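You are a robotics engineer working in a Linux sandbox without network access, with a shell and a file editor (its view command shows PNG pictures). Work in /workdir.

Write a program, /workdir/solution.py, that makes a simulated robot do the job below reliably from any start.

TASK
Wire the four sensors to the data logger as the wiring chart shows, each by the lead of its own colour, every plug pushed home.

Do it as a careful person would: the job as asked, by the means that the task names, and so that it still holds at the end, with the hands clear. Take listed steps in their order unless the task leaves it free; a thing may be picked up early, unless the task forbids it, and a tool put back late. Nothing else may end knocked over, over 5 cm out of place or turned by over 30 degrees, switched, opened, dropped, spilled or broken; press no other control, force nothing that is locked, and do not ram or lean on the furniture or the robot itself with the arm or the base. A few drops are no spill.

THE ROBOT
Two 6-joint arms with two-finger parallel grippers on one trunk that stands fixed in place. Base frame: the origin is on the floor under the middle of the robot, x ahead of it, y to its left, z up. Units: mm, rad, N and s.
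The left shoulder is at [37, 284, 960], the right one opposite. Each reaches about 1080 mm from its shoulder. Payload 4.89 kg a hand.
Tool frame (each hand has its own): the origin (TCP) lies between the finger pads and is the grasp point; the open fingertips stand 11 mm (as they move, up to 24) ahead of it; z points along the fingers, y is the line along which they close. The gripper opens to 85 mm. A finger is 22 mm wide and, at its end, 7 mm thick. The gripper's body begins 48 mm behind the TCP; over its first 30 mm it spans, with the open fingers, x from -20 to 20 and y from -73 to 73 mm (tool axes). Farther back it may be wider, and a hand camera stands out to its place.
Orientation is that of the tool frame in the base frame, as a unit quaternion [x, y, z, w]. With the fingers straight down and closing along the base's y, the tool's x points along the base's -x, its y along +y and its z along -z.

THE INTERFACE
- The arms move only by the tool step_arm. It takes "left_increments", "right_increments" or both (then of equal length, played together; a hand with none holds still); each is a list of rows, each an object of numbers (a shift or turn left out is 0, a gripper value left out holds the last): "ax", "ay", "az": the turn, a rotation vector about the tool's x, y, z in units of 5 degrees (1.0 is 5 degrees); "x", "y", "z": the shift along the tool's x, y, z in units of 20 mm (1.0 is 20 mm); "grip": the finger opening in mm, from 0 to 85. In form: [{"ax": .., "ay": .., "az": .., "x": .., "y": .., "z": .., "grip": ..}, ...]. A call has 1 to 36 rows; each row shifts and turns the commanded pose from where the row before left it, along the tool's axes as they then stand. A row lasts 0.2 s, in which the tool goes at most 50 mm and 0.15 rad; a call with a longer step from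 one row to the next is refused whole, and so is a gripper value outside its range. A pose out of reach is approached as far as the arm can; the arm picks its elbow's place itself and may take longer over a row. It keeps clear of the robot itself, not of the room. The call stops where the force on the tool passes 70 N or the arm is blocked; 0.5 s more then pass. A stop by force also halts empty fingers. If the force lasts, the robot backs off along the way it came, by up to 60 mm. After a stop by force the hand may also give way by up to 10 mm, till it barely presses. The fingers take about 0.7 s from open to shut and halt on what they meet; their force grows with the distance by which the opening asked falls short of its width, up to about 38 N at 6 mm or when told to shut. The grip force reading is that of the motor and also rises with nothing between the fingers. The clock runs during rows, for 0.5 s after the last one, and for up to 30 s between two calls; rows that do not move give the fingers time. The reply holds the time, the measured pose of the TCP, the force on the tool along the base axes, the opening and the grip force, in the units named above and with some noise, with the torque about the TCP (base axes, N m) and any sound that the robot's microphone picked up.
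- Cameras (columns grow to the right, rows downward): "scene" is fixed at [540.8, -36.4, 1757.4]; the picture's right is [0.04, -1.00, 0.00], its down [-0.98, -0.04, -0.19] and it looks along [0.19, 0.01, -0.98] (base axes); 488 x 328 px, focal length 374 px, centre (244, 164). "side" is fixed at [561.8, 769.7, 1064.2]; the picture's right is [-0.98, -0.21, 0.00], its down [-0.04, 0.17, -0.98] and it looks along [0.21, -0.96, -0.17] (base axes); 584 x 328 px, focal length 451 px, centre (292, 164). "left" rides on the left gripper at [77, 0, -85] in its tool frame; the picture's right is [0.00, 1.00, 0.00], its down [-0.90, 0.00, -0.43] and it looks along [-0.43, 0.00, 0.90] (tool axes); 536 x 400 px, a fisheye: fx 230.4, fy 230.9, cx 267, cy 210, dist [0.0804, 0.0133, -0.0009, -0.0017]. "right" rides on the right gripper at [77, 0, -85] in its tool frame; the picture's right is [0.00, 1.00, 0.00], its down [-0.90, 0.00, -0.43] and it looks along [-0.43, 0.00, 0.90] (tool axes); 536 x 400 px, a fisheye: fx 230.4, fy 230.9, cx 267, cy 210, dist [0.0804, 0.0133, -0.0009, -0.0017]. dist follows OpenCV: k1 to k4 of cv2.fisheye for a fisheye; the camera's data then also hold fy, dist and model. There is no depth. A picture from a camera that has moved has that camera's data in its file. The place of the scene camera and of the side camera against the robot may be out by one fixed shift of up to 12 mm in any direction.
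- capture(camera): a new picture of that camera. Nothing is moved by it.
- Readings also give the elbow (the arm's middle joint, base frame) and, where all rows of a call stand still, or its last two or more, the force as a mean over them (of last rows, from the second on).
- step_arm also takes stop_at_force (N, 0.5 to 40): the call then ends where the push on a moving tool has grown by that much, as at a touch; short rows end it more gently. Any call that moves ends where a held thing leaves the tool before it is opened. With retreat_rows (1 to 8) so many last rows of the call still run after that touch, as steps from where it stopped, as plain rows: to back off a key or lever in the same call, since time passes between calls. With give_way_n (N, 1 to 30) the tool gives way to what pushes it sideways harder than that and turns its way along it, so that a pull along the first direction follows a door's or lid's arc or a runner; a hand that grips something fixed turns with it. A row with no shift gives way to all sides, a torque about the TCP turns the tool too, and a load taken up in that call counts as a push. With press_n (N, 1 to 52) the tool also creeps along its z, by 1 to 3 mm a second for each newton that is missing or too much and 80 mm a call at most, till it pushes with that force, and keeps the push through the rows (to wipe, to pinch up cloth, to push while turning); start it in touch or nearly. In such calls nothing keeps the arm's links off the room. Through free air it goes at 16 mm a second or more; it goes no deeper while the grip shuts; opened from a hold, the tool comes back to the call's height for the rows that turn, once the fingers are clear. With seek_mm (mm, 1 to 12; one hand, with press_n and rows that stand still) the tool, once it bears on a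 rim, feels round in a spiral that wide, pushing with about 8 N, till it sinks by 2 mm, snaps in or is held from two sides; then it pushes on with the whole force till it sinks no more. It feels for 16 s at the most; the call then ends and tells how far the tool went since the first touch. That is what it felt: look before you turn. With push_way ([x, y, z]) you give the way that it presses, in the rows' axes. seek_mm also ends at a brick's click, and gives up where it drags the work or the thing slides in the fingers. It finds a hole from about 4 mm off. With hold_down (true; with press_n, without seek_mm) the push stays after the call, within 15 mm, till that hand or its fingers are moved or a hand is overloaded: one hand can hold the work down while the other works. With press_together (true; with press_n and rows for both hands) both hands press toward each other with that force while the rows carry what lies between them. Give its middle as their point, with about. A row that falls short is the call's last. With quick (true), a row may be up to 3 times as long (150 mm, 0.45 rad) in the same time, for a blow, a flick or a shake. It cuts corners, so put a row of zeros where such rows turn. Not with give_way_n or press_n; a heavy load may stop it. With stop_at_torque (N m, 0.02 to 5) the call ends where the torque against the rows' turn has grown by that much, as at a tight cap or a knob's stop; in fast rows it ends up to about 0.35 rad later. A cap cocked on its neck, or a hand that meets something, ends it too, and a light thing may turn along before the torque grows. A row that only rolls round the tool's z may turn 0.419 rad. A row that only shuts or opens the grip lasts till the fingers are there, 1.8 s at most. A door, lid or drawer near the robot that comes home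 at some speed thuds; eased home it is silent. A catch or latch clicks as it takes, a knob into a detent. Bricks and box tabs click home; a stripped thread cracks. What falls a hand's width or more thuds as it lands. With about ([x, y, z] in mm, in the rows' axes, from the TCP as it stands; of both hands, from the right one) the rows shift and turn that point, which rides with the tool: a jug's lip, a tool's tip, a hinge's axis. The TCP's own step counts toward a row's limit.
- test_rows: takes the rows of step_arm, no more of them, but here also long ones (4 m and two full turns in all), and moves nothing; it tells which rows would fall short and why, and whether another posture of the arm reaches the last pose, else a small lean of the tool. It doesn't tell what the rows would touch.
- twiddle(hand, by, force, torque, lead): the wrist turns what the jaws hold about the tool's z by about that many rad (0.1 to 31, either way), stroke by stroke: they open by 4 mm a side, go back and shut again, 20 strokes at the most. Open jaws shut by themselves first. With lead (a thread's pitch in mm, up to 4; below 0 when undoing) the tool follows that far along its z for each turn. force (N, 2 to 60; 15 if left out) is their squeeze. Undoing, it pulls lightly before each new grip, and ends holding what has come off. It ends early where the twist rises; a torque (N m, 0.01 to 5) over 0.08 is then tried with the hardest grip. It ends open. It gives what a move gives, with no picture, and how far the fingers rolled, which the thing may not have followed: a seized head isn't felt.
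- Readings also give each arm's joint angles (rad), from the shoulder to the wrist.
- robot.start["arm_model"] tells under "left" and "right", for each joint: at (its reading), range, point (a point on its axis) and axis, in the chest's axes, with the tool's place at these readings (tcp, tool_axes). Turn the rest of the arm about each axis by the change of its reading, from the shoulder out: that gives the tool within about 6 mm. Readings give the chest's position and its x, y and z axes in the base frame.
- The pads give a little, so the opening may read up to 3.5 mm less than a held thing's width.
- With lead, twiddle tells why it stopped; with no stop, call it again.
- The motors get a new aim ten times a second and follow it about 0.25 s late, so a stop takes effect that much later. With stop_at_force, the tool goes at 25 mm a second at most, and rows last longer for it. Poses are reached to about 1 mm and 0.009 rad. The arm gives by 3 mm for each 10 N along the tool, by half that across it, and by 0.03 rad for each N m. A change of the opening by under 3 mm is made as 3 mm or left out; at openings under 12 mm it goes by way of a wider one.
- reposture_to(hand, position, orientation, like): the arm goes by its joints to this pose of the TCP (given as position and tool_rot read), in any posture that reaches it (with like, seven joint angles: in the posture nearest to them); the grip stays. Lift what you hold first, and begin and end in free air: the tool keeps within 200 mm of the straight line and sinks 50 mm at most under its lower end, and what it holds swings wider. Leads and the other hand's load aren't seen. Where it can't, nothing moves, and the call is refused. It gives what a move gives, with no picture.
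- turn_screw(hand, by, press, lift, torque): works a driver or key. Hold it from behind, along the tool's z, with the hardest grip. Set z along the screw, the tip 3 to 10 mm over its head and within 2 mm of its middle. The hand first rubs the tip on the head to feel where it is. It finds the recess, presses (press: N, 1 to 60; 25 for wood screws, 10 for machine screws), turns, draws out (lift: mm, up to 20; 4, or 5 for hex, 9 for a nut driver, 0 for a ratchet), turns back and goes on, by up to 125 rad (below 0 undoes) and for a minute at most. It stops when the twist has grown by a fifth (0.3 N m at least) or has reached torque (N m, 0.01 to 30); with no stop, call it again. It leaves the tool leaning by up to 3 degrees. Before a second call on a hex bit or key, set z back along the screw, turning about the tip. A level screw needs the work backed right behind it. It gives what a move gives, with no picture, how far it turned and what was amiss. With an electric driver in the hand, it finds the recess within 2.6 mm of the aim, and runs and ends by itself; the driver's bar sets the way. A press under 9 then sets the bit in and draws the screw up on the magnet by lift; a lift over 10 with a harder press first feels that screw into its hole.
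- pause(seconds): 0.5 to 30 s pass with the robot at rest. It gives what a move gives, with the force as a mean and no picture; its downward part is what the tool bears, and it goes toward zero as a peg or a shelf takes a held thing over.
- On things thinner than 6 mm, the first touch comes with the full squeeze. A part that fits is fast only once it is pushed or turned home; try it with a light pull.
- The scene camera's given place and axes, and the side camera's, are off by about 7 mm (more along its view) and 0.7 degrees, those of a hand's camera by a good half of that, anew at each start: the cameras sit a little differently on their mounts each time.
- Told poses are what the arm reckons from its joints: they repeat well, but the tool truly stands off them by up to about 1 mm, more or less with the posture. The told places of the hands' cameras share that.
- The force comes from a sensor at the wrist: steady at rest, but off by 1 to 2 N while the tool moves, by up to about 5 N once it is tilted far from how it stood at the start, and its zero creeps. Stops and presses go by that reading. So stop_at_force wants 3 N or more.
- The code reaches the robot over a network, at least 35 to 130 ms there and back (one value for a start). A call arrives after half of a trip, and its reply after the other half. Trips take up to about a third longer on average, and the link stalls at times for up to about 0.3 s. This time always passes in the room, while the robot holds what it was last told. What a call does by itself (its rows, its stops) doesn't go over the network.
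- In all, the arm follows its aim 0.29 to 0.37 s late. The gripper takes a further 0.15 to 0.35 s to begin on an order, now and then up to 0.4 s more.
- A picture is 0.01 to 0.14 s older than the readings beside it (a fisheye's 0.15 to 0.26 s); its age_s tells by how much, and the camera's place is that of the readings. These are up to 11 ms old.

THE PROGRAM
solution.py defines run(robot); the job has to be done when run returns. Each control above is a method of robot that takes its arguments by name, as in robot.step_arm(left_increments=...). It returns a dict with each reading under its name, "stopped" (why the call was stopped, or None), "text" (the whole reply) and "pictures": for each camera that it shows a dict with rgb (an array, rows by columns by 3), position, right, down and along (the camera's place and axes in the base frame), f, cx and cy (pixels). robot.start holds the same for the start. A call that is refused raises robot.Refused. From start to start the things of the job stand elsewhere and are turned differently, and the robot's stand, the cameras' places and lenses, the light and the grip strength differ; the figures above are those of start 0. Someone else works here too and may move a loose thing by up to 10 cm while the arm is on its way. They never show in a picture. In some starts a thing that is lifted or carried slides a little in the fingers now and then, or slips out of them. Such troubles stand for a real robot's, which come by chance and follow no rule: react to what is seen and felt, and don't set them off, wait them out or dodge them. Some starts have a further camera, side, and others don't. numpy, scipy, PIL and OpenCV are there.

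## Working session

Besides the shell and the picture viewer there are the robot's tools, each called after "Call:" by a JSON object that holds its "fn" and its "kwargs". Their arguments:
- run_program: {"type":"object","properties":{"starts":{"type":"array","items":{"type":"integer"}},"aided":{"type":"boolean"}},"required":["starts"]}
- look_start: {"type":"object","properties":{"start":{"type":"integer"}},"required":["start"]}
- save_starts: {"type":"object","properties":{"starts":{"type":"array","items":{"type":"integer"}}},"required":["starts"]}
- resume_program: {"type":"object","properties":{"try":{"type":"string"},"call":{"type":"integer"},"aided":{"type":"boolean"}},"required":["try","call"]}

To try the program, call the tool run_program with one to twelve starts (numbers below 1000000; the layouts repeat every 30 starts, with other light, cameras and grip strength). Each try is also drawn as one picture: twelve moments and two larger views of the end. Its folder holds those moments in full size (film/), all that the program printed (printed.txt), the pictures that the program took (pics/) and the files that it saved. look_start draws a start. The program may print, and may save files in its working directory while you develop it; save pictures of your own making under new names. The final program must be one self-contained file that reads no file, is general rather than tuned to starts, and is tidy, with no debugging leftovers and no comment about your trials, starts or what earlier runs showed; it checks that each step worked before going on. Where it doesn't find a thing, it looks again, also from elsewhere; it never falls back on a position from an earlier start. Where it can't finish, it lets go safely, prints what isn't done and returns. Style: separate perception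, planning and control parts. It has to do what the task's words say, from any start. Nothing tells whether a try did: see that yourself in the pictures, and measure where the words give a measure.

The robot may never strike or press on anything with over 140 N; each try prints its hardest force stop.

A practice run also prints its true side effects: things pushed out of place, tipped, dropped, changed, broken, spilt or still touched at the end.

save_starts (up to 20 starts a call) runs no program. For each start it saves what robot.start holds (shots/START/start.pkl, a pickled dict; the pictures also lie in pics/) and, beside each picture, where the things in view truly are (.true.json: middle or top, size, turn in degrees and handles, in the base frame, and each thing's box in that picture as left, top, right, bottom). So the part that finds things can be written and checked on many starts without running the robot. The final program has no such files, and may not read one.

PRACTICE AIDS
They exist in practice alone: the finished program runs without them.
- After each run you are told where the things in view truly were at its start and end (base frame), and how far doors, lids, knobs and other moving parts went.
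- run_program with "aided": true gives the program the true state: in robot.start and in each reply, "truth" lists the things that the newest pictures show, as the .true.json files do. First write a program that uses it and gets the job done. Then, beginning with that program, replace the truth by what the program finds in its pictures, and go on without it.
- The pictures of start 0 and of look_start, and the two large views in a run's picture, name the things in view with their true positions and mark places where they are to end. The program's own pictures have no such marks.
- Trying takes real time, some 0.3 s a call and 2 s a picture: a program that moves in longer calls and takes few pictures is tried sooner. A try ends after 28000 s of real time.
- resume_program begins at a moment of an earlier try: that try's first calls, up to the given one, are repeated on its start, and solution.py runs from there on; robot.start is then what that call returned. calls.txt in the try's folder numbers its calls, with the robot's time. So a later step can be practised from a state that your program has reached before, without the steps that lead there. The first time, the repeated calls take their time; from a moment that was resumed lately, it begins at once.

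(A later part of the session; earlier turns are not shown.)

Call:
{"fn": "run_program", "kwargs": {"starts": [3000,3031,3062,3093,3124,3155,3186,3217,3248,3279]}}

```text
start 3000: the program ran to its end; ended at 869 s after 312 calls; force stops 0; side effects: none; picture: runs/019_start3000/film.png
truly, at the start (base frame, mm): red lead middle [681.0, -321.0, 743.0]; red plug middle [675.0, -203.0, 747.0], turned -1.0 degrees; red plug middle [717.0, -208.0, 747.0], turned 172.0 degrees; yellow lead middle [752.0, 112.0, 743.0]; yellow plug middle [769.0, -5.0, 747.0], turned 19.0 degrees; yellow plug middle [808.0, 8.0, 747.0], turned -170.0 degrees; blue lead middle [648.0, 111.0, 743.0]; blue plug middle [639.0, -6.0, 747.0], turned 7.0 degrees; blue plug middle [680.0, -2.0, 747.0], turned -176.0 degrees; green lead middle [783.0, -268.0, 743.0]; green plug middle [754.0, -154.0, 747.0], turned 19.0 degrees; green plug middle [796.0, -151.0, 747.0], turned -177.0 degrees; sieve lid middle [710.0, 445.0, 754.0], turned -90.0 degrees; black sieve middle [825.0, 445.0, 756.0], turned -110.0 degrees; teal sieve middle [705.0, 560.0, 756.0], turned -98.0 degrees
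truly, at the end (base frame, mm): red lead middle [762.0, 102.0, 772.0]; red plug middle [835.0, -42.0, 785.0], turned 89.0 degrees; red plug middle [835.0, 243.0, 785.0], turned 90.0 degrees; yellow lead middle [724.0, 106.0, 759.0]; yellow plug middle [835.0, 60.0, 785.0], turned 103.0 degrees; yellow plug middle [835.0, 149.0, 785.0], turned 91.0 degrees; blue lead middle [725.0, -145.0, 761.0]; blue plug middle [834.0, -199.0, 784.0], turned -96.0 degrees; blue plug middle [835.0, -111.0, 785.0], turned 91.0 degrees; green lead middle [753.0, -149.0, 762.0]; green plug middle [835.0, -8.0, 785.0], turned -66.0 degrees; green plug middle [835.0, -293.0, 785.0], turned 90.0 degrees; sieve lid middle [710.0, 445.0, 754.0], turned -90.0 degrees; teal sieve middle [705.0, 560.0, 756.0], turned -98.0 degrees; bleed cap middle [690.0, -585.0, 752.0], turned -90.0 degrees; cell head middle [800.0, -500.0, 765.0], turned -90.0 degrees
All four sensors are wired.

start 3031: the program ran to its end; ended at 1130 s after 403 calls; force stops 0; side effects: none; picture: runs/019_start3031/film.png
truly, at the start (base frame, mm): red lead middle [696.0, -238.0, 744.0]; red plug middle [646.0, -133.0, 747.0], turned -168.0 degrees; red plug middle [687.0, -120.0, 747.0], turned -167.0 degrees; yellow lead middle [804.0, 141.0, 743.0]; yellow plug middle [739.0, 42.0, 747.0], turned -22.0 degrees; yellow plug middle [778.0, 26.0, 747.0], turned 149.0 degrees; blue lead middle [666.0, 264.0, 743.0]; blue plug middle [674.0, 147.0, 747.0], turned 15.0 degrees; blue plug middle [714.0, 157.0, 747.0], turned -167.0 degrees; green lead middle [750.0, -253.0, 744.0]; green plug middle [788.0, -140.0, 747.0], turned 154.0 degrees; green plug middle [821.0, -161.0, 747.0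], turned 150.0 degrees
truly, at the end (base frame, mm): red lead middle [755.0, 103.0, 781.0]; red plug middle [835.0, -42.0, 785.0], turned -90.0 degrees; red plug middle [835.0, 242.0, 785.0], turned 92.0 degrees; yellow lead middle [723.0, 99.0, 762.0]; yellow plug middle [835.0, 60.0, 785.0], turned 91.0 degrees; yellow plug middle [835.0, 148.0, 785.0], turned 88.0 degrees; blue lead middle [733.0, -130.0, 758.0]; blue plug middle [835.0, -199.0, 785.0], turned -90.0 degrees; blue plug middle [835.0, -110.0, 785.0], turned -90.0 degrees; green lead middle [756.0, -148.0, 760.0]; green plug middle [835.0, -8.0, 785.0], turned 90.0 degrees; green plug middle [835.0, -293.0, 785.0], turned 89.0 degrees; sieve lid middle [710.0, 445.0, 754.0], turned -90.0 degrees; teal sieve middle [705.0, 560.0, 756.0], turned -98.0 degrees; bleed cap middle [690.0, -585.0, 752.0], turned -90.0 degrees; cell head middle [800.0, -500.0, 765.0], turned -90.0 degrees
All four sensors are wired.

start 3062: the program ran to its end; ended at 919 s after 336 calls; force stops 0; side effects: none; picture: runs/019_start3062/film.png
truly, at the start (base frame, mm): red lead middle [774.0, -343.0, 743.0]; red plug middle [724.0, -236.0, 747.0], turned 21.0 degrees; red plug middle [765.0, -225.0, 747.0], turned -166.0 degrees; yellow lead middle [833.0, 190.0, 743.0]; yellow plug middle [837.0, 72.0, 747.0], turned 13.0 degrees; yellow plug middle [878.0, 81.0, 747.0], turned -177.0 degrees; blue lead middle [773.0, 63.0, 743.0]; blue plug middle [799.0, -51.0, 747.0], turned 25.0 degrees; blue plug middle [838.0, -35.0, 747.0], turned -158.0 degrees; green lead middle [863.0, -320.0, 743.0]; green plug middle [822.0, -210.0, 747.0], turned -172.0 degrees; green plug middle [863.0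, -202.0, 747.0], turned -170.0 degrees; sieve lid middle [760.0, 395.0, 754.0], turned -90.0 degrees
truly, at the end (base frame, mm): red lead middle [807.0, 50.0, 778.0]; red plug middle [885.0, -92.0, 785.0], turned -90.0 degrees; red plug middle [885.0, 193.0, 785.0], turned 87.0 degrees; yellow lead middle [773.0, 60.0, 761.0]; yellow plug middle [885.0, 10.0, 785.0], turned 103.0 degrees; yellow plug middle [885.0, 99.0, 785.0], turned 96.0 degrees; blue lead middle [783.0, -210.0, 761.0]; blue plug middle [885.0, -160.0, 785.0], turned -90.0 degrees; blue plug middle [885.0, -249.0, 785.0], turned 99.0 degrees; green lead middle [802.0, -200.0, 762.0]; green plug middle [884.0, -59.0, 784.0], turned -84.0 degrees; green plug middle [884.0, -343.0, 784.0], turned 83.0 degrees; sieve lid middle [760.0, 395.0, 754.0], turned -90.0 degrees; teal sieve middle [755.0, 510.0, 756.0], turned -98.0 degrees; bleed cap middle [740.0, -635.0, 752.0], turned -90.0 degrees; black sieve middle [875.0, 395.0, 756.0], turned -110.0 degrees
All four sensors are wired.

start 3093: the program ran to its end; ended at 921 s after 324 calls; force stops 0; side effects: none; picture: runs/019_start3093/film.png
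truly, at the start (base frame, mm): red lead middle [660.0, -127.0, 743.0]; red plug middle [659.0, -10.0, 747.0], turned -4.0 degrees; red plug middle [700.0, -17.0, 747.0], turned 170.0 degrees; yellow lead middle [821.0, 254.0, 743.0]; yellow plug middle [782.0, 145.0, 747.0], turned -14.0 degrees; yellow plug middle [822.0, 134.0, 747.0], turned 163.0 degrees; blue lead middle [709.0, 313.0, 743.0]; blue plug middle [668.0, 202.0, 747.0], turned -9.0 degrees; blue plug middle [709.0, 195.0, 747.0], turned 169.0 degrees; green lead middle [817.0, -114.0, 743.0]; green plug middle [766.0, -19.0, 747.0], turned -147.0 degrees; green plug middle [800.0, 5.0, 747.0], turned -146.0 degrees; sieve lid middle [710.0, 495.0, 754.0], turned -90.0 degrees; black sieve middle [825.0, 495.0, 756.0], turned -110.0 degrees; teal sieve middle [705.0, 610.0, 756.0], turned -98.0 degrees
truly, at the end (base frame, mm): red lead middle [751.0, 147.0, 765.0]; red plug middle [835.0, 292.0, 785.0], turned -79.0 degrees; red plug middle [835.0, 8.0, 785.0], turned 88.0 degrees; yellow lead middle [725.0, 143.0, 758.0]; yellow plug middle [835.0, 110.0, 785.0], turned 93.0 degrees; yellow plug middle [835.0, 199.0, 785.0], turned 91.0 degrees; blue lead middle [723.0, -105.0, 761.0]; blue plug middle [835.0, -149.0, 785.0], turned -100.0 degrees; blue plug middle [835.0, -61.0, 785.0], turned 90.0 degrees; green lead middle [751.0, -96.0, 771.0]; green plug middle [835.0, 42.0, 785.0], turned 106.0 degrees; green plug middle [835.0, -243.0, 785.0], turned 89.0 degrees; sieve lid middle [710.0, 495.0, 754.0], turned -90.0 degrees; bleed cap middle [690.0, -535.0, 752.0], turned -90.0 degrees; sheathed clay specimen middle [710.0, -605.0, 778.0], turned -90.0 degrees; cell head middle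 [800.0, -450.0, 765.0], turned -90.0 degrees
All four sensors are wired.

start 3124: the program ran to its end; ended at 841 s after 300 calls; force stops 0; side effects: none; picture: runs/019_start3124/film.png
truly, at the start (base frame, mm): red lead middle [745.0, -307.0, 743.0]; red plug middle [705.0, -196.0, 747.0], turned 19.0 degrees; red plug middle [746.0, -189.0, 747.0], turned -172.0 degrees; yellow lead middle [775.0, 159.0, 743.0]; yellow plug middle [793.0, 43.0, 747.0], turned -11.0 degrees; yellow plug middle [833.0, 56.0, 747.0], turned -163.0 degrees; blue lead middle [741.0, 94.0, 744.0]; blue plug middle [704.0, -17.0, 747.0], turned -9.0 degrees; blue plug middle [745.0, -23.0, 747.0], turned -8.0 degrees; green lead middle [767.0, -213.0, 743.0]; green plug middle [744.0, -98.0, 747.0], turned 148.0 degrees; green plug middle [780.0, -119.0, 747.0], turned 148.0 degrees; sieve lid middle [760.0, 395.0, 754.0], turned -90.0 degrees; cell head middle [850.0, -550.0, 765.0], turned -90.0 degrees; bleed cap middle [740.0, -635.0, 752.0], turned -90.0 degrees; teal sieve middle [755.0, 510.0, 756.0], turned -98.0 degrees
truly, at the end (base frame, mm): red lead middle [810.0, 52.0, 775.0]; red plug middle [884.0, -92.0, 784.0], turned -83.0 degrees; red plug middle [885.0, 193.0, 785.0], turned 90.0 degrees; yellow lead middle [774.0, 51.0, 761.0]; yellow plug middle [885.0, 9.0, 785.0], turned 90.0 degrees; yellow plug middle [885.0, 98.0, 785.0], turned 92.0 degrees; blue lead middle [775.0, -202.0, 771.0]; blue plug middle [885.0, -160.0, 784.0], turned -89.0 degrees; blue plug middle [884.0, -249.0, 784.0], turned -94.0 degrees; green lead middle [806.0, -207.0, 765.0]; green plug middle [885.0, -58.0, 785.0], turned -84.0 degrees;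 green plug middle [884.0, -343.0, 785.0], turned 15.0 degrees; sieve lid middle [760.0, 395.0, 754.0], turned -90.0 degrees; teal sieve middle [755.0, 510.0, 756.0], turned -98.0 degrees; bleed cap middle [740.0, -635.0, 752.0], turned -90.0 degrees; black sieve middle [875.0, 395.0, 756.0], turned -110.0 degrees
All four sensors are wired.

start 3155: the program ran to its end; ended at 888 s after 331 calls; force stops 0; side effects: none; picture: runs/019_start3155/film.png
truly, at the start (base frame, mm): red lead middle [790.0, -351.0, 743.0]; red plug middle [723.0, -253.0, 747.0], turned -159.0 degrees; red plug middle [753.0, -243.0, 747.0], turned -153.0 degrees; yellow lead middle [866.0, 183.0, 743.0]; yellow plug middle [817.0, 77.0, 747.0], turned -17.0 degrees; yellow plug middle [857.0, 65.0, 747.0], turned 159.0 degrees; blue lead middle [728.0, 192.0, 743.0]; blue plug middle [721.0, 75.0, 747.0], turned 8.0 degrees; blue plug middle [763.0, 80.0, 747.0], turned -175.0 degrees; green lead middle [842.0, -345.0, 744.0]; green plug middle [812.0, -232.0, 746.0], turned -171.0 degrees; green plug middle [849.0, -227.0, 746.0], turned -175.0 degrees
truly, at the end (base frame, mm): red lead middle [813.0, 53.0, 769.0]; red plug middle [885.0, -92.0, 785.0], turned 89.0 degrees; red plug middle [885.0, 193.0, 786.0], turned 96.0 degrees; yellow lead middle [781.0, 83.0, 761.0]; yellow plug middle [885.0, 10.0, 785.0], turned 92.0 degrees; yellow plug middle [885.0, 99.0, 785.0], turned 91.0 degrees; blue lead middle [773.0, -208.0, 761.0]; blue plug middle [885.0, -249.0, 785.0], turned 96.0 degrees; blue plug middle [885.0, -160.0, 784.0], turned 94.0 degrees; green lead middle [804.0, -199.0, 761.0]; green plug middle [885.0, -58.0, 785.0], turned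 87.0 degrees; green plug middle [885.0, -343.0, 785.0], turned 89.0 degrees; sieve lid middle [760.0, 395.0, 754.0], turned -90.0 degrees; teal sieve middle [755.0, 510.0, 756.0], turned -98.0 degrees; bleed cap middle [740.0, -635.0, 752.0], turned -90.0 degrees; black sieve middle [875.0, 395.0, 756.0], turned -110.0 degrees
All four sensors are wired.

start 3186: the program ran to its end; ended at 826 s after 306 calls; force stops 0; side effects: none; picture: runs/019_start3186/film.png
truly, at the start (base frame, mm): red lead middle [725.0, -161.0, 743.0]; red plug middle [658.0, -64.0, 747.0], turned 30.0 degrees; red plug middle [697.0, -47.0, 747.0], turned -157.0 degrees; yellow lead middle [755.0, 190.0, 743.0]; yellow plug middle [771.0, 75.0, 747.0], turned -52.0 degrees; yellow plug middle [814.0, 85.0, 747.0], turned -164.0 degrees; blue lead middle [753.0, 179.0, 746.0]; blue plug middle [675.0, 93.0, 747.0], turned 150.0 degrees; blue plug middle [710.0, 66.0, 747.0], turned 150.0 degrees; green lead middle [816.0, -150.0, 743.0]; green plug middle [769.0, -47.0, 747.0], turned -159.0 degrees; green plug middle [808.0, -31.0, 747.0], turned -158.0 degrees; bleed cap middle [690.0, -535.0, 752.0], turned -90.0 degrees; cell head middle [800.0, -450.0, 765.0], turned -90.0 degrees
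truly, at the end (base frame, mm): red lead middle [751.0, 148.0, 771.0]; red plug middle [835.0, 292.0, 785.0], turned -89.0 degrees; red plug middle [835.0, 8.0, 785.0], turned 55.0 degrees; yellow lead middle [722.0, 159.0, 763.0]; yellow plug middle [835.0, 110.0, 785.0], turned -87.0 degrees; yellow plug middle [835.0, 198.0, 784.0], turned 99.0 degrees; blue lead middle [723.0, -104.0, 764.0]; blue plug middle [835.0, -60.0, 785.0], turned -88.0 degrees; blue plug middle [835.0, -149.0, 785.0], turned -89.0 degrees; green lead middle [753.0, -98.0, 763.0]; green plug middle [835.0, 41.0, 785.0], turned 90.0 degrees; green plug middle [835.0, -243.0, 785.0], turned 90.0 degrees; sieve lid middle [710.0, 495.0, 754.0], turned -90.0 degrees; bleed cap middle [690.0, -535.0, 752.0], turned -90.0 degrees; sheathed clay specimen middle [710.0, -605.0, 778.0], turned -90.0 degrees; cell head middle [800.0, -450.0, 765.0], turned -90.0 degrees
All four sensors are wired.

start 3217: the program ran to its end; ended at 899 s after 315 calls; force stops 0; side effects: none; picture: runs/019_start3217/film.png
truly, at the start (base frame, mm): red lead middle [633.0, -179.0, 742.0]; red plug middle [662.0, -64.0, 746.0], turned -25.0 degrees; red plug middle [700.0, -82.0, 746.0], turned -25.0 degrees; yellow lead middle [817.0, 220.0, 743.0]; yellow plug middle [773.0, 119.0, 747.0], turned -26.0 degrees; yellow plug middle [810.0, 101.0, 747.0], turned 153.0 degrees; blue lead middle [720.0, 190.0, 743.0]; blue plug middle [686.0, 77.0, 747.0], turned -5.0 degrees; blue plug middle [728.0, 72.0, 747.0], turned 172.0 degrees; green lead middle [815.0, -123.0, 743.0]; green plug middle [764.0, -22.0, 747.0], turned -157.0 degrees; green plug middle [802.0, -4.0, 747.0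], turned -155.0 degrees
truly, at the end (base frame, mm): red lead middle [772.0, 99.0, 777.0]; red plug middle [835.0, -42.0, 785.0], turned -91.0 degrees; red plug middle [835.0, 243.0, 786.0], turned -95.0 degrees; yellow lead middle [727.0, 84.0, 760.0]; yellow plug middle [835.0, 60.0, 785.0], turned 111.0 degrees; yellow plug middle [835.0, 149.0, 785.0], turned 93.0 degrees; blue lead middle [723.0, -152.0, 761.0]; blue plug middle [835.0, -199.0, 785.0], turned -91.0 degrees; blue plug middle [834.0, -110.0, 785.0], turned -98.0 degrees; green lead middle [753.0, -148.0, 763.0]; green plug middle [835.0, -8.0, 785.0], turned 86.0 degrees; green plug middle [834.0, -293.0, 785.0], turned 92.0 degrees; sieve lid middle [710.0, 445.0, 754.0], turned -90.0 degrees; teal sieve middle [705.0, 560.0, 756.0], turned -98.0 degrees; bleed cap middle [690.0, -585.0, 752.0], turned -90.0 degrees; cell head middle [800.0, -500.0, 765.0], turned -90.0 degrees
All four sensors are wired.

start 3248: the program ran to its end; ended at 819 s after 304 calls; force stops 0; side effects: none; picture: runs/019_start3248/film.png
truly, at the start (base frame, mm): red lead middle [649.0, -156.0, 743.0]; red plug middle [660.0, -39.0, 747.0], turned -11.0 degrees; red plug middle [701.0, -51.0, 747.0], turned 164.0 degrees; yellow lead middle [735.0, 191.0, 743.0]; yellow plug middle [739.0, 73.0, 747.0], turned 13.0 degrees; yellow plug middle [780.0, 82.0, 747.0], turned -176.0 degrees; blue lead middle [665.0, 157.0, 743.0]; blue plug middle [638.0, 42.0, 747.0], turned -2.0 degrees; blue plug middle [680.0, 40.0, 747.0], turned 176.0 degrees; green lead middle [785.0, -265.0, 743.0]; green plug middle [743.0, -155.0, 747.0], turned 26.0 degrees; green plug middle [784.0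, -147.0, 747.0], turned -170.0 degrees; cell head middle [800.0, -500.0, 765.0], turned -90.0 degrees; bleed cap middle [690.0, -585.0, 752.0], turned -90.0 degrees; sheathed clay specimen middle [710.0, -655.0, 778.0], turned -90.0 degrees; cell wall middle [925.0, -630.0, 815.0], turned -90.0 degrees
truly, at the end (base frame, mm): red lead middle [763.0, 103.0, 773.0]; red plug middle [835.0, -42.0, 785.0], turned 88.0 degrees; red plug middle [835.0, 243.0, 785.0], turned 90.0 degrees; yellow lead middle [724.0, 97.0, 759.0]; yellow plug middle [835.0, 60.0, 785.0], turned 92.0 degrees; yellow plug middle [835.0, 149.0, 785.0], turned 94.0 degrees; blue lead middle [723.0, -157.0, 761.0]; blue plug middle [835.0, -199.0, 785.0], turned -91.0 degrees; blue plug middle [835.0, -110.0, 784.0], turned 94.0 degrees; green lead middle [753.0, -149.0, 762.0]; green plug middle [835.0, -8.0, 785.0], turned -51.0 degrees; green plug middle [835.0, -293.0, 785.0], turned 89.0 degrees; sieve lid middle [710.0, 445.0, 754.0], turned -90.0 degrees; teal sieve middle [705.0, 560.0, 756.0], turned -98.0 degrees; bleed cap middle [690.0, -585.0, 752.0], turned -90.0 degrees; cell head middle [800.0, -500.0, 765.0], turned -90.0 degrees
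All four sensors are wired.

start 3279: the program ran to its end; ended at 870 s after 323 calls; force stops 0; side effects: none; picture: runs/019_start3279/film.png
truly, at the start (base frame, mm): red lead middle [644.0, -206.0, 743.0]; red plug middle [641.0, -88.0, 747.0], turned -3.0 degrees; red plug middle [682.0, -94.0, 747.0], turned 171.0 degrees; yellow lead middle [774.0, 176.0, 743.0]; yellow plug middle [766.0, 58.0, 747.0], turned 7.0 degrees; yellow plug middle [808.0, 63.0, 747.0], turned 178.0 degrees; blue lead middle [673.0, 217.0, 743.0]; blue plug middle [645.0, 103.0, 747.0], turned -2.0 degrees; blue plug middle [687.0, 100.0, 747.0], turned 175.0 degrees; green lead middle [812.0, -143.0, 743.0]; green plug middle [769.0, -34.0, 747.0], turned 26.0 degrees; green plug middle [810.0, -26.0, 747.0], turned -170.0 degrees; sieve lid middle [710.0, 445.0, 754.0], turned -90.0 degrees; black sieve middle [825.0, 445.0, 756.0], turned -110.0 degrees; cell head middle [800.0, -500.0, 765.0], turned -90.0 degrees; bleed cap middle [690.0, -585.0, 752.0], turned -90.0 degrees
truly, at the end (base frame, mm): red lead middle [762.0, 94.0, 770.0]; red plug middle [835.0, -42.0, 785.0], turned -99.0 degrees; red plug middle [835.0, 243.0, 785.0], turned -92.0 degrees; yellow lead middle [724.0, 103.0, 759.0]; yellow plug middle [835.0, 60.0, 785.0], turned 97.0 degrees; yellow plug middle [835.0, 149.0, 784.0], turned 95.0 degrees; blue lead middle [723.0, -154.0, 761.0]; blue plug middle [835.0, -199.0, 785.0], turned 155.0 degrees; blue plug middle [835.0, -111.0, 785.0], turned 91.0 degrees; green lead middle [754.0, -149.0, 762.0]; green plug middle [835.0, -9.0, 785.0], turned 44.0 degrees; green plug middle [834.0, -293.0, 785.0], turned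 107.0 degrees; sieve lid middle [710.0, 445.0, 754.0], turned -90.0 degrees; teal sieve middle [705.0, 560.0, 756.0], turned -98.0 degrees; bleed cap middle [690.0, -585.0, 752.0], turned -90.0 degrees; cell head middle [800.0, -500.0, 765.0], turned -90.0 degrees
All four sensors are wired.
```

View /workdir/runs/019_start3031/film.png

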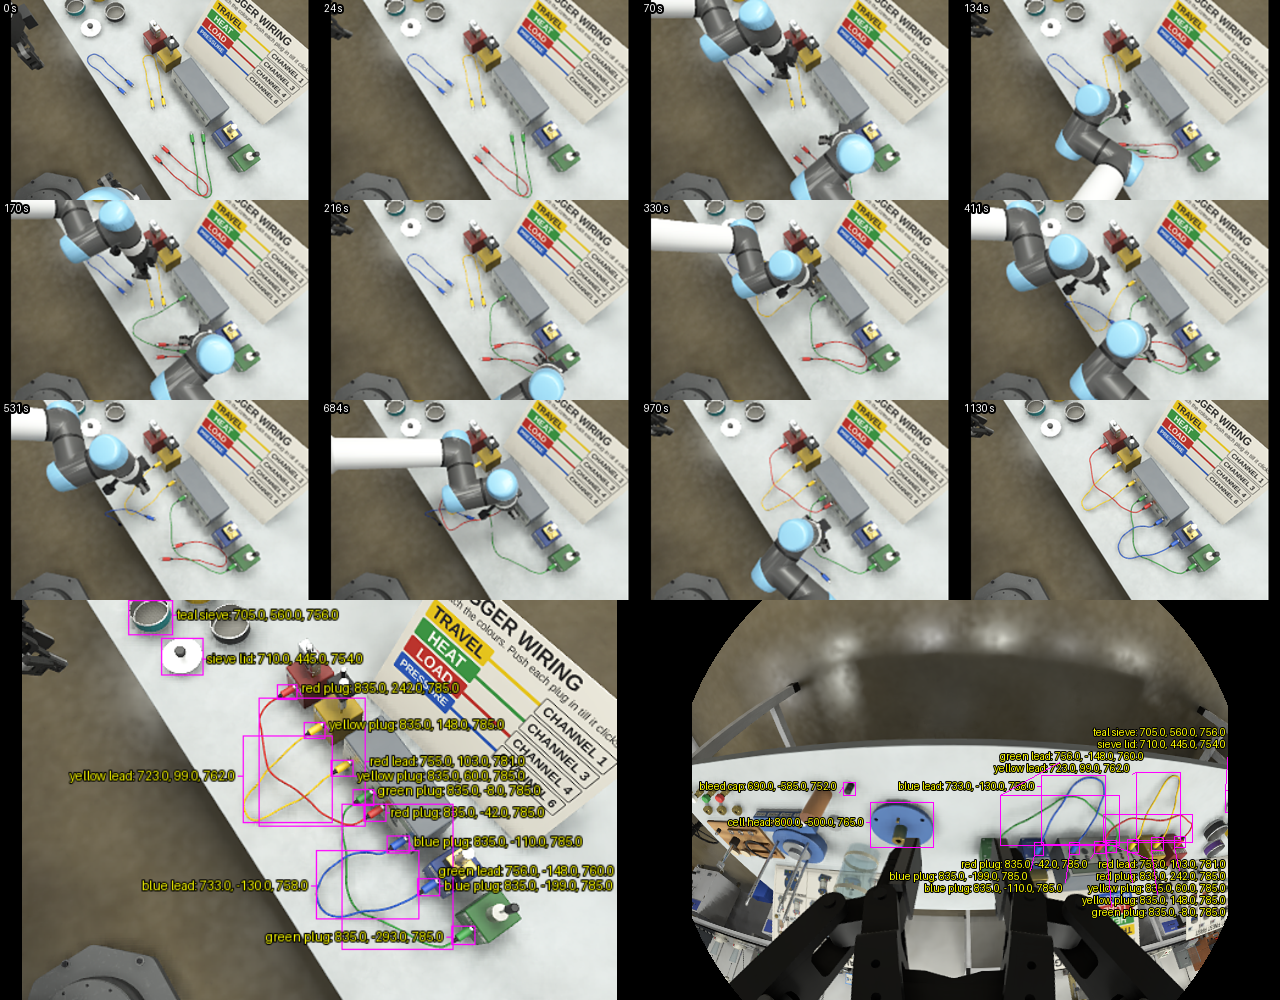

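Call:
{"fn": "run_program", "kwargs": {"starts": [4000,4031,4062,4093,4124,4155,4186,4217,4248,4279]}}

```text
start 4000: the program ran to its end; ended at 804 s after 301 calls; force stops 0; side effects: none; picture: runs/020_start4000/film.png
truly, at the start (base frame, mm): red lead middle [729.0, -156.0, 743.0]; red plug middle [663.0, -59.0, 747.0], turned 30.0 degrees; red plug middle [702.0, -42.0, 747.0], turned -157.0 degrees; yellow lead middle [819.0, 189.0, 743.0]; yellow plug middle [786.0, 76.0, 747.0], turned -7.0 degrees; yellow plug middle [827.0, 71.0, 747.0], turned 153.0 degrees; blue lead middle [679.0, 180.0, 743.0]; blue plug middle [665.0, 64.0, 747.0], turned 5.0 degrees; blue plug middle [707.0, 66.0, 747.0], turned -178.0 degrees; green lead middle [808.0, -269.0, 743.0]; green plug middle [753.0, -172.0, 747.0], turned 30.0 degrees; green plug middle [790.0, -152.0, 747.0], turned -151.0 degrees
truly, at the end (base frame, mm): red lead middle [751.0, 102.0, 770.0]; red plug middle [835.0, 243.0, 785.0], turned -71.0 degrees; red plug middle [835.0, -42.0, 785.0], turned 94.0 degrees; yellow lead middle [724.0, 102.0, 760.0]; yellow plug middle [835.0, 60.0, 785.0], turned 98.0 degrees; yellow plug middle [835.0, 149.0, 785.0], turned 91.0 degrees; blue lead middle [723.0, -154.0, 761.0]; blue plug middle [835.0, -199.0, 785.0], turned -91.0 degrees; blue plug middle [835.0, -110.0, 785.0], turned -108.0 degrees; green lead middle [753.0, -151.0, 762.0]; green plug middle [835.0, -8.0, 785.0], turned -90.0 degrees; green plug middle [835.0, -293.0, 785.0], turned 90.0 degrees; sieve lid middle [710.0, 445.0, 754.0], turned -90.0 degrees; teal sieve middle [705.0, 560.0, 756.0], turned -98.0 degrees; bleed cap middle [690.0,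 -585.0, 752.0], turned -90.0 degrees; cell head middle [800.0, -500.0, 765.0], turned -90.0 degrees
All four sensors are wired.

start 4031: the program ran to its end; ended at 971 s after 345 calls; force stops 0; side effects: none; picture: runs/020_start4031/film.png
truly, at the start (base frame, mm): red lead middle [639.0, -240.0, 743.0]; red plug middle [669.0, -126.0, 747.0], turned -25.0 degrees; red plug middle [707.0, -144.0, 747.0], turned -24.0 degrees; yellow lead middle [823.0, 207.0, 743.0]; yellow plug middle [775.0, 111.0, 747.0], turned -34.0 degrees; yellow plug middle [810.0, 87.0, 747.0], turned 145.0 degrees; blue lead middle [629.0, 229.0, 742.0]; blue plug middle [652.0, 114.0, 746.0], turned -158.0 degrees; blue plug middle [691.0, 130.0, 746.0], turned -158.0 degrees; green lead middle [742.0, -140.0, 743.0]; green plug middle [722.0, -24.0, 747.0], turned 15.0 degrees; green plug middle [764.0, -24.0, 747.0], turned 178.0 degrees; sieve lid middle [710.0, 495.0, 754.0], turned -90.0 degrees
truly, at the end (base frame, mm): red lead middle [756.0, 152.0, 780.0]; red plug middle [835.0, 8.0, 785.0], turned -90.0 degrees; red plug middle [835.0, 293.0, 785.0], turned 90.0 degrees; yellow lead middle [726.0, 134.0, 763.0]; yellow plug middle [835.0, 110.0, 785.0], turned -91.0 degrees; yellow plug middle [835.0, 199.0, 785.0], turned -92.0 degrees; blue lead middle [724.0, -108.0, 760.0]; blue plug middle [834.0, -149.0, 784.0], turned 96.0 degrees; blue plug middle [835.0, -60.0, 785.0], turned 92.0 degrees; green lead middle [754.0, -102.0, 760.0]; green plug middle [835.0, 42.0, 785.0], turned -89.0 degrees; green plug middle [834.0, -243.0, 784.0], turned -88.0 degrees; sieve lid middle [710.0, 495.0, 754.0], turned -90.0 degrees; bleed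 cap middle [690.0, -535.0, 752.0], turned -90.0 degrees; sheathed clay specimen middle [710.0, -605.0, 778.0], turned -90.0 degrees; cell head middle [800.0, -450.0, 765.0], turned -90.0 degrees
All four sensors are wired.

start 4062: the program ran to its end; ended at 855 s after 307 calls; force stops 0; side effects: none; picture: runs/020_start4062/film.png
truly, at the start (base frame, mm): red lead middle [655.0, -255.0, 743.0]; red plug middle [661.0, -137.0, 747.0], turned -7.0 degrees; red plug middle [702.0, -147.0, 747.0], turned 166.0 degrees; yellow lead middle [735.0, 118.0, 745.0]; yellow plug middle [746.0, -8.0, 747.0], turned -170.0 degrees; yellow plug middle [788.0, 23.0, 747.0], turned 10.0 degrees; blue lead middle [701.0, 146.0, 743.0]; blue plug middle [651.0, 39.0, 747.0], turned -11.0 degrees; blue plug middle [693.0, 29.0, 747.0], turned 167.0 degrees; green lead middle [761.0, -242.0, 743.0]; green plug middle [770.0, -125.0, 747.0], turned 0.0 degrees; green plug middle [811.0, -135.0, 747.0], turned 164.0 degrees; sieve lid middle [710.0, 445.0, 754.0], turned -90.0 degrees
truly, at the end (base frame, mm): red lead middle [760.0, 101.0, 772.0]; red plug middle [835.0, -42.0, 785.0], turned -83.0 degrees; red plug middle [835.0, 243.0, 785.0], turned 90.0 degrees; yellow lead middle [724.0, 103.0, 759.0]; yellow plug middle [835.0, 60.0, 785.0], turned -93.0 degrees; yellow plug middle [835.0, 149.0, 785.0], turned 91.0 degrees; blue lead middle [723.0, -159.0, 760.0]; blue plug middle [834.0, -199.0, 784.0], turned 97.0 degrees; blue plug middle [835.0, -110.0, 785.0], turned 91.0 degrees; green lead middle [754.0, -147.0, 763.0]; green plug middle [835.0, -8.0, 785.0], turned 105.0 degrees; green plug middle [835.0, -293.0, 785.0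], turned 90.0 degrees; sieve lid middle [710.0, 445.0, 754.0], turned -90.0 degrees; teal sieve middle [705.0, 560.0, 756.0], turned -98.0 degrees; bleed cap middle [690.0, -585.0, 752.0], turned -90.0 degrees; cell head middle [800.0, -500.0, 765.0], turned -90.0 degrees
All four sensors are wired.

start 4093: the program ran to its end; ended at 820 s after 308 calls; force stops 0; side effects: none; picture: runs/020_start4093/film.png
truly, at the start (base frame, mm): red lead middle [693.0, -158.0, 743.0]; red plug middle [643.0, -52.0, 747.0], turned 21.0 degrees; red plug middle [683.0, -41.0, 747.0], turned -165.0 degrees; yellow lead middle [749.0, 230.0, 743.0]; yellow plug middle [732.0, 119.0, 747.0], turned -173.0 degrees; yellow plug middle [789.0, 112.0, 747.0], turned -172.0 degrees; blue lead middle [712.0, 174.0, 744.0]; blue plug middle [675.0, 62.0, 747.0], turned -9.0 degrees; blue plug middle [705.0, 59.0, 747.0], turned -12.0 degrees; green lead middle [814.0, -229.0, 743.0]; green plug middle [761.0, -130.0, 747.0], turned -153.0 degrees; green plug middle [798.0, -110.0, 747.0], turned -151.0 degrees; cell head middle [800.0, -500.0, 765.0], turned -90.0 degrees; bleed cap middle [690.0, -585.0, 752.0], turned -90.0 degrees
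truly, at the end (base frame, mm): red lead middle [750.0, 98.0, 768.0]; red plug middle [835.0, 242.0, 785.0], turned -93.0 degrees; red plug middle [835.0, -42.0, 785.0], turned 80.0 degrees; yellow lead middle [724.0, 102.0, 759.0]; yellow plug middle [835.0, 60.0, 785.0], turned 109.0 degrees; yellow plug middle [835.0, 148.0, 784.0], turned 98.0 degrees; blue lead middle [736.0, -173.0, 762.0]; blue plug middle [835.0, -111.0, 785.0], turned 92.0 degrees; blue plug middle [835.0, -199.0, 785.0], turned 90.0 degrees; green lead middle [754.0, -149.0, 761.0]; green plug middle [835.0, -8.0, 785.0], turned 65.0 degrees; green plug middle [835.0, -293.0, 785.0], turned -90.0 degrees; sieve lid middle [710.0, 445.0, 754.0], turned -90.0 degrees; teal sieve middle [705.0, 560.0, 756.0], turned -98.0 degrees; bleed cap middle [690.0, -585.0, 752.0], turned -90.0 degrees; cell head middle [800.0, -500.0, 765.0], turned -90.0 degrees
All four sensors are wired.

start 4124: the program ran to its end; ended at 847 s after 303 calls; force stops 0; side effects: none; picture: runs/020_start4124/film.png
truly, at the start (base frame, mm): red lead middle [678.0, -50.0, 741.0]; red plug middle [712.0, 63.0, 746.0], turned -28.0 degrees; red plug middle [749.0, 43.0, 746.0], turned -28.0 degrees; yellow lead middle [814.0, 263.0, 743.0]; yellow plug middle [821.0, 145.0, 747.0], turned 14.0 degrees; yellow plug middle [862.0, 155.0, 747.0], turned -175.0 degrees; blue lead middle [669.0, 294.0, 740.0]; blue plug middle [694.0, 178.0, 746.0], turned -156.0 degrees; blue plug middle [733.0, 195.0, 746.0], turned -156.0 degrees; green lead middle [764.0, -129.0, 743.0]; green plug middle [816.0, -24.0, 747.0], turned -22.0 degrees; green plug middle [850.0, -49.0, 747.0], turned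 142.0 degrees; sieve lid middle [760.0, 545.0, 754.0], turned -90.0 degrees; black sieve middle [875.0, 545.0, 756.0], turned -110.0 degrees; teal sieve middle [755.0, 660.0, 756.0], turned -98.0 degrees
truly, at the end (base frame, mm): red lead middle [801.0, 198.0, 769.0]; red plug middle [885.0, 343.0, 785.0], turned -93.0 degrees; red plug middle [885.0, 58.0, 785.0], turned -90.0 degrees; yellow lead middle [774.0, 200.0, 759.0]; yellow plug middle [884.0, 160.0, 784.0], turned 94.0 degrees; yellow plug middle [885.0, 248.0, 785.0], turned 94.0 degrees; blue lead middle [784.0, -63.0, 762.0]; blue plug middle [885.0, -10.0, 785.0], turned -90.0 degrees; blue plug middle [885.0, -99.0, 785.0], turned 93.0 degrees; green lead middle [804.0, -49.0, 762.0]; green plug middle [885.0, 91.0, 785.0], turned -51.0 degrees; green plug middle [885.0, -193.0, 785.0], turned 89.0 degrees; bleed cap middle [740.0, -485.0, 752.0], turned -90.0 degrees; sheathed clay specimen middle [760.0, -555.0, 778.0], turned -90.0 degrees; sieve lid middle [760.0, 545.0, 754.0], turned -90.0 degrees; cell head middle [850.0, -400.0, 765.0], turned -90.0 degrees
All four sensors are wired.

start 4155: the program ran to its end; ended at 848 s after 297 calls; force stops 0; side effects: none; picture: runs/020_start4155/film.png
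truly, at the start (base frame, mm): red lead middle [705.0, -163.0, 743.0]; red plug middle [658.0, -55.0, 747.0], turned 19.0 degrees; red plug middle [699.0, -45.0, 747.0], turned -167.0 degrees; yellow lead middle [790.0, 242.0, 743.0]; yellow plug middle [762.0, 127.0, 747.0], turned -3.0 degrees; yellow plug middle [804.0, 125.0, 747.0], turned 168.0 degrees; blue lead middle [688.0, 224.0, 743.0]; blue plug middle [657.0, 110.0, 747.0], turned -4.0 degrees; blue plug middle [698.0, 107.0, 747.0], turned 174.0 degrees; green lead middle [794.0, -250.0, 743.0]; green plug middle [774.0, -134.0, 747.0], turned 14.0 degrees; green plug middle [817.0, -134.0, 747.0], turned 179.0 degrees; sieve lid middle [710.0, 445.0, 754.0], turned -90.0 degrees; black sieve middle [825.0, 445.0, 756.0], turned -110.0 degrees
truly, at the end (base frame, mm): red lead middle [750.0, 99.0, 768.0]; red plug middle [835.0, 243.0, 785.0], turned -90.0 degrees; red plug middle [835.0, -42.0, 785.0], turned 83.0 degrees; yellow lead middle [724.0, 103.0, 759.0]; yellow plug middle [835.0, 60.0, 785.0], turned 102.0 degrees; yellow plug middle [835.0, 149.0, 785.0], turned 94.0 degrees; blue lead middle [723.0, -154.0, 761.0]; blue plug middle [835.0, -199.0, 785.0], turned -91.0 degrees; blue plug middle [834.0, -110.0, 784.0], turned -95.0 degrees; green lead middle [754.0, -149.0, 762.0]; green plug middle [835.0, -8.0, 785.0], turned -45.0 degrees; green plug middle [835.0, -293.0, 785.0], turned 89.0 degrees; sieve lid middle [710.0, 445.0, 754.0], turned -90.0 degrees; teal sieve middle [705.0, 560.0, 756.0], turned -98.0 degrees; bleed cap middle [690.0, -585.0, 752.0], turned -90.0 degrees; cell head middle [800.0, -500.0, 765.0], turned -90.0 degrees
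All four sensors are wired.

start 4186: the program ran to its end; ended at 997 s after 365 calls; force stops 0; side effects: none; picture: runs/020_start4186/film.png
truly, at the start (base frame, mm): red lead middle [598.0, -199.0, 736.0]; red plug middle [664.0, -104.0, 746.0], turned 155.0 degrees; red plug middle [698.0, -178.0, 747.0], turned 91.0 degrees; yellow lead middle [737.0, 184.0, 743.0]; yellow plug middle [770.0, 71.0, 747.0], turned 29.0 degrees; yellow plug middle [808.0, 90.0, 747.0], turned -171.0 degrees; blue lead middle [763.0, 103.0, 748.0]; blue plug middle [718.0, -5.0, 747.0], turned -9.0 degrees; blue plug middle [759.0, -11.0, 747.0], turned 170.0 degrees; green lead middle [756.0, -251.0, 743.0]; green plug middle [755.0, -134.0, 747.0], turned 171.0 degrees; green plug middle [791.0, -138.0, 747.0], turned 170.0 degrees
truly, at the end (base frame, mm): red lead middle [753.0, 96.0, 774.0]; red plug middle [835.0, 243.0, 785.0], turned -90.0 degrees; red plug middle [835.0, -42.0, 785.0], turned 118.0 degrees; yellow lead middle [723.0, 102.0, 760.0]; yellow plug middle [835.0, 60.0, 785.0], turned 112.0 degrees; yellow plug middle [835.0, 149.0, 785.0], turned 92.0 degrees; blue lead middle [727.0, -134.0, 764.0]; blue plug middle [835.0, -199.0, 785.0], turned 91.0 degrees; blue plug middle [834.0, -110.0, 785.0], turned -128.0 degrees; green lead middle [753.0, -152.0, 761.0]; green plug middle [835.0, -9.0, 785.0], turned -89.0 degrees; green plug middle [835.0, -293.0, 785.0], turned 70.0 degrees; sieve lid middle [710.0, 445.0, 754.0], turned -90.0 degrees; teal sieve middle [705.0, 560.0, 756.0], turned -98.0 degrees; bleed cap middle [690.0, -585.0, 752.0], turned -90.0 degrees; cell head middle [800.0, -500.0, 765.0], turned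 -90.0 degrees
All four sensors are wired.

start 4217: the program ran to its end; ended at 880 s after 315 calls; force stops 0; side effects: none; picture: runs/020_start4217/film.png
truly, at the start (base frame, mm): red lead middle [704.0, -169.0, 743.0]; red plug middle [714.0, -52.0, 747.0], turned -9.0 degrees; red plug middle [755.0, -63.0, 747.0], turned 164.0 degrees; yellow lead middle [866.0, 300.0, 743.0]; yellow plug middle [807.0, 205.0, 747.0], turned -34.0 degrees; yellow plug middle [842.0, 182.0, 747.0], turned -34.0 degrees; blue lead middle [761.0, 280.0, 743.0]; blue plug middle [708.0, 175.0, 747.0], turned -15.0 degrees; blue plug middle [748.0, 163.0, 747.0], turned 162.0 degrees; green lead middle [855.0, -45.0, 743.0]; green plug middle [831.0, 70.0, 747.0], turned 16.0 degrees; green plug middle [873.0, 71.0, 747.0], turned -180.0 degrees; sieve lid middle [760.0, 545.0, 754.0], turned -90.0 degrees
truly, at the end (base frame, mm): red lead middle [808.0, 201.0, 770.0]; red plug middle [885.0, 58.0, 785.0], turned -87.0 degrees; red plug middle [885.0, 342.0, 785.0], turned -85.0 degrees; yellow lead middle [776.0, 185.0, 762.0]; yellow plug middle [885.0, 160.0, 785.0], turned 91.0 degrees; yellow plug middle [885.0, 249.0, 784.0], turned 94.0 degrees; blue lead middle [774.0, -56.0, 761.0]; blue plug middle [885.0, -99.0, 785.0], turned 92.0 degrees; blue plug middle [885.0, -10.0, 784.0], turned -95.0 degrees; green lead middle [803.0, -49.0, 762.0]; green plug middle [885.0, 91.0, 785.0], turned -83.0 degrees; green plug middle [884.0, -193.0, 786.0], turned 94.0 degrees; bleed cap middle [740.0, -485.0, 752.0], turned -90.0 degrees; sheathed clay specimen middle [760.0, -555.0, 778.0], turned -90.0 degrees; sieve lid middle [760.0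, 545.0, 754.0], turned -90.0 degrees; cell head middle [850.0, -400.0, 765.0], turned -90.0 degrees
All four sensors are wired.

start 4248: the program ran to its end; ended at 979 s after 344 calls; force stops 0; side effects: none; picture: runs/020_start4248/film.png
truly, at the start (base frame, mm): red lead middle [787.0, -337.0, 743.0]; red plug middle [765.0, -219.0, 747.0], turned 4.0 degrees; red plug middle [810.0, -224.0, 747.0], turned 179.0 degrees; yellow lead middle [772.0, 86.0, 743.0]; yellow plug middle [774.0, -32.0, 747.0], turned 13.0 degrees; yellow plug middle [815.0, -23.0, 747.0], turned 20.0 degrees; blue lead middle [752.0, 149.0, 744.0]; blue plug middle [677.0, 66.0, 747.0], turned 151.0 degrees; blue plug middle [697.0, 41.0, 747.0], turned 151.0 degrees; green lead middle [740.0, -165.0, 743.0]; green plug middle [691.0, -58.0, 747.0], turned 18.0 degrees; green plug middle [732.0, -49.0, 747.0], turned -166.0 degrees; cell head middle [800.0, -550.0, 765.0], turned -90.0 degrees; sieve lid middle [710.0, 395.0, 754.0], turned -90.0 degrees; bleed cap middle [690.0, -635.0, 752.0], turned -90.0 degrees
truly, at the end (base frame, mm): red lead middle [761.0, 51.0, 773.0]; red plug middle [835.0, -92.0, 785.0], turned 89.0 degrees; red plug middle [835.0, 192.0, 785.0], turned 88.0 degrees; yellow lead middle [727.0, 70.0, 758.0]; yellow plug middle [835.0, 10.0, 785.0], turned 152.0 degrees; yellow plug middle [835.0, 99.0, 784.0], turned 94.0 degrees; blue lead middle [726.0, -209.0, 770.0]; blue plug middle [835.0, -160.0, 785.0], turned 94.0 degrees; blue plug middle [835.0, -249.0, 785.0], turned 90.0 degrees; green lead middle [753.0, -201.0, 764.0]; green plug middle [835.0, -59.0, 785.0], turned -91.0 degrees; green plug middle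 [835.0, -343.0, 785.0], turned 90.0 degrees; sieve lid middle [710.0, 395.0, 754.0], turned -90.0 degrees; teal sieve middle [705.0, 510.0, 756.0], turned -98.0 degrees; black sieve middle [825.0, 395.0, 756.0], turned -110.0 degrees; bleed cap middle [690.0, -635.0, 752.0], turned -90.0 degrees
All four sensors are wired.

start 4279: the program ran to its end; ended at 928 s after 347 calls; force stops 0; side effects: none; picture: runs/020_start4279/film.png
truly, at the start (base frame, mm): red lead middle [662.0, -192.0, 743.0]; red plug middle [665.0, -75.0, 747.0], turned -6.0 degrees; red plug middle [707.0, -83.0, 747.0], turned 167.0 degrees; yellow lead middle [757.0, 146.0, 743.0]; yellow plug middle [772.0, 29.0, 747.0], turned 18.0 degrees; yellow plug middle [812.0, 41.0, 747.0], turned -171.0 degrees; blue lead middle [645.0, 186.0, 743.0]; blue plug middle [654.0, 69.0, 747.0], turned 16.0 degrees; blue plug middle [694.0, 79.0, 747.0], turned -167.0 degrees; green lead middle [794.0, -161.0, 743.0]; green plug middle [753.0, -51.0, 747.0], turned 25.0 degrees; green plug middle [794.0, -43.0, 747.0], turned -171.0 degrees; sieve lid middle [710.0, 445.0, 754.0], turned -90.0 degrees; black sieve middle [825.0, 445.0, 756.0], turned -110.0 degrees; cell head middle [800.0, -500.0, 765.0], turned -90.0 degrees
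truly, at the end (base frame, mm): red lead middle [751.0, 101.0, 768.0]; red plug middle [835.0, 243.0, 785.0], turned -89.0 degrees; red plug middle [835.0, -42.0, 785.0], turned 89.0 degrees; yellow lead middle [724.0, 102.0, 759.0]; yellow plug middle [835.0, 60.0, 785.0], turned 101.0 degrees; yellow plug middle [835.0, 149.0, 785.0], turned 91.0 degrees; blue lead middle [733.0, -144.0, 761.0]; blue plug middle [835.0, -110.0, 785.0], turned -97.0 degrees; blue plug middle [835.0, -199.0, 785.0], turned -91.0 degrees; green lead middle [753.0, -150.0, 763.0]; green plug middle [835.0, -8.0, 785.0], turned -90.0 degrees; green plug middle [835.0, -293.0, 785.0], turned 88.0 degrees; sieve lid middle [710.0, 445.0, 754.0], turned -90.0 degrees; teal sieve middle [705.0, 560.0, 756.0], turned -98.0 degrees; bleed cap middle [690.0, -585.0, 752.0], turned -90.0 degrees; cell head middle [800.0, -500.0, 765.0], turned -90.0 degrees
All four sensors are wired.
```

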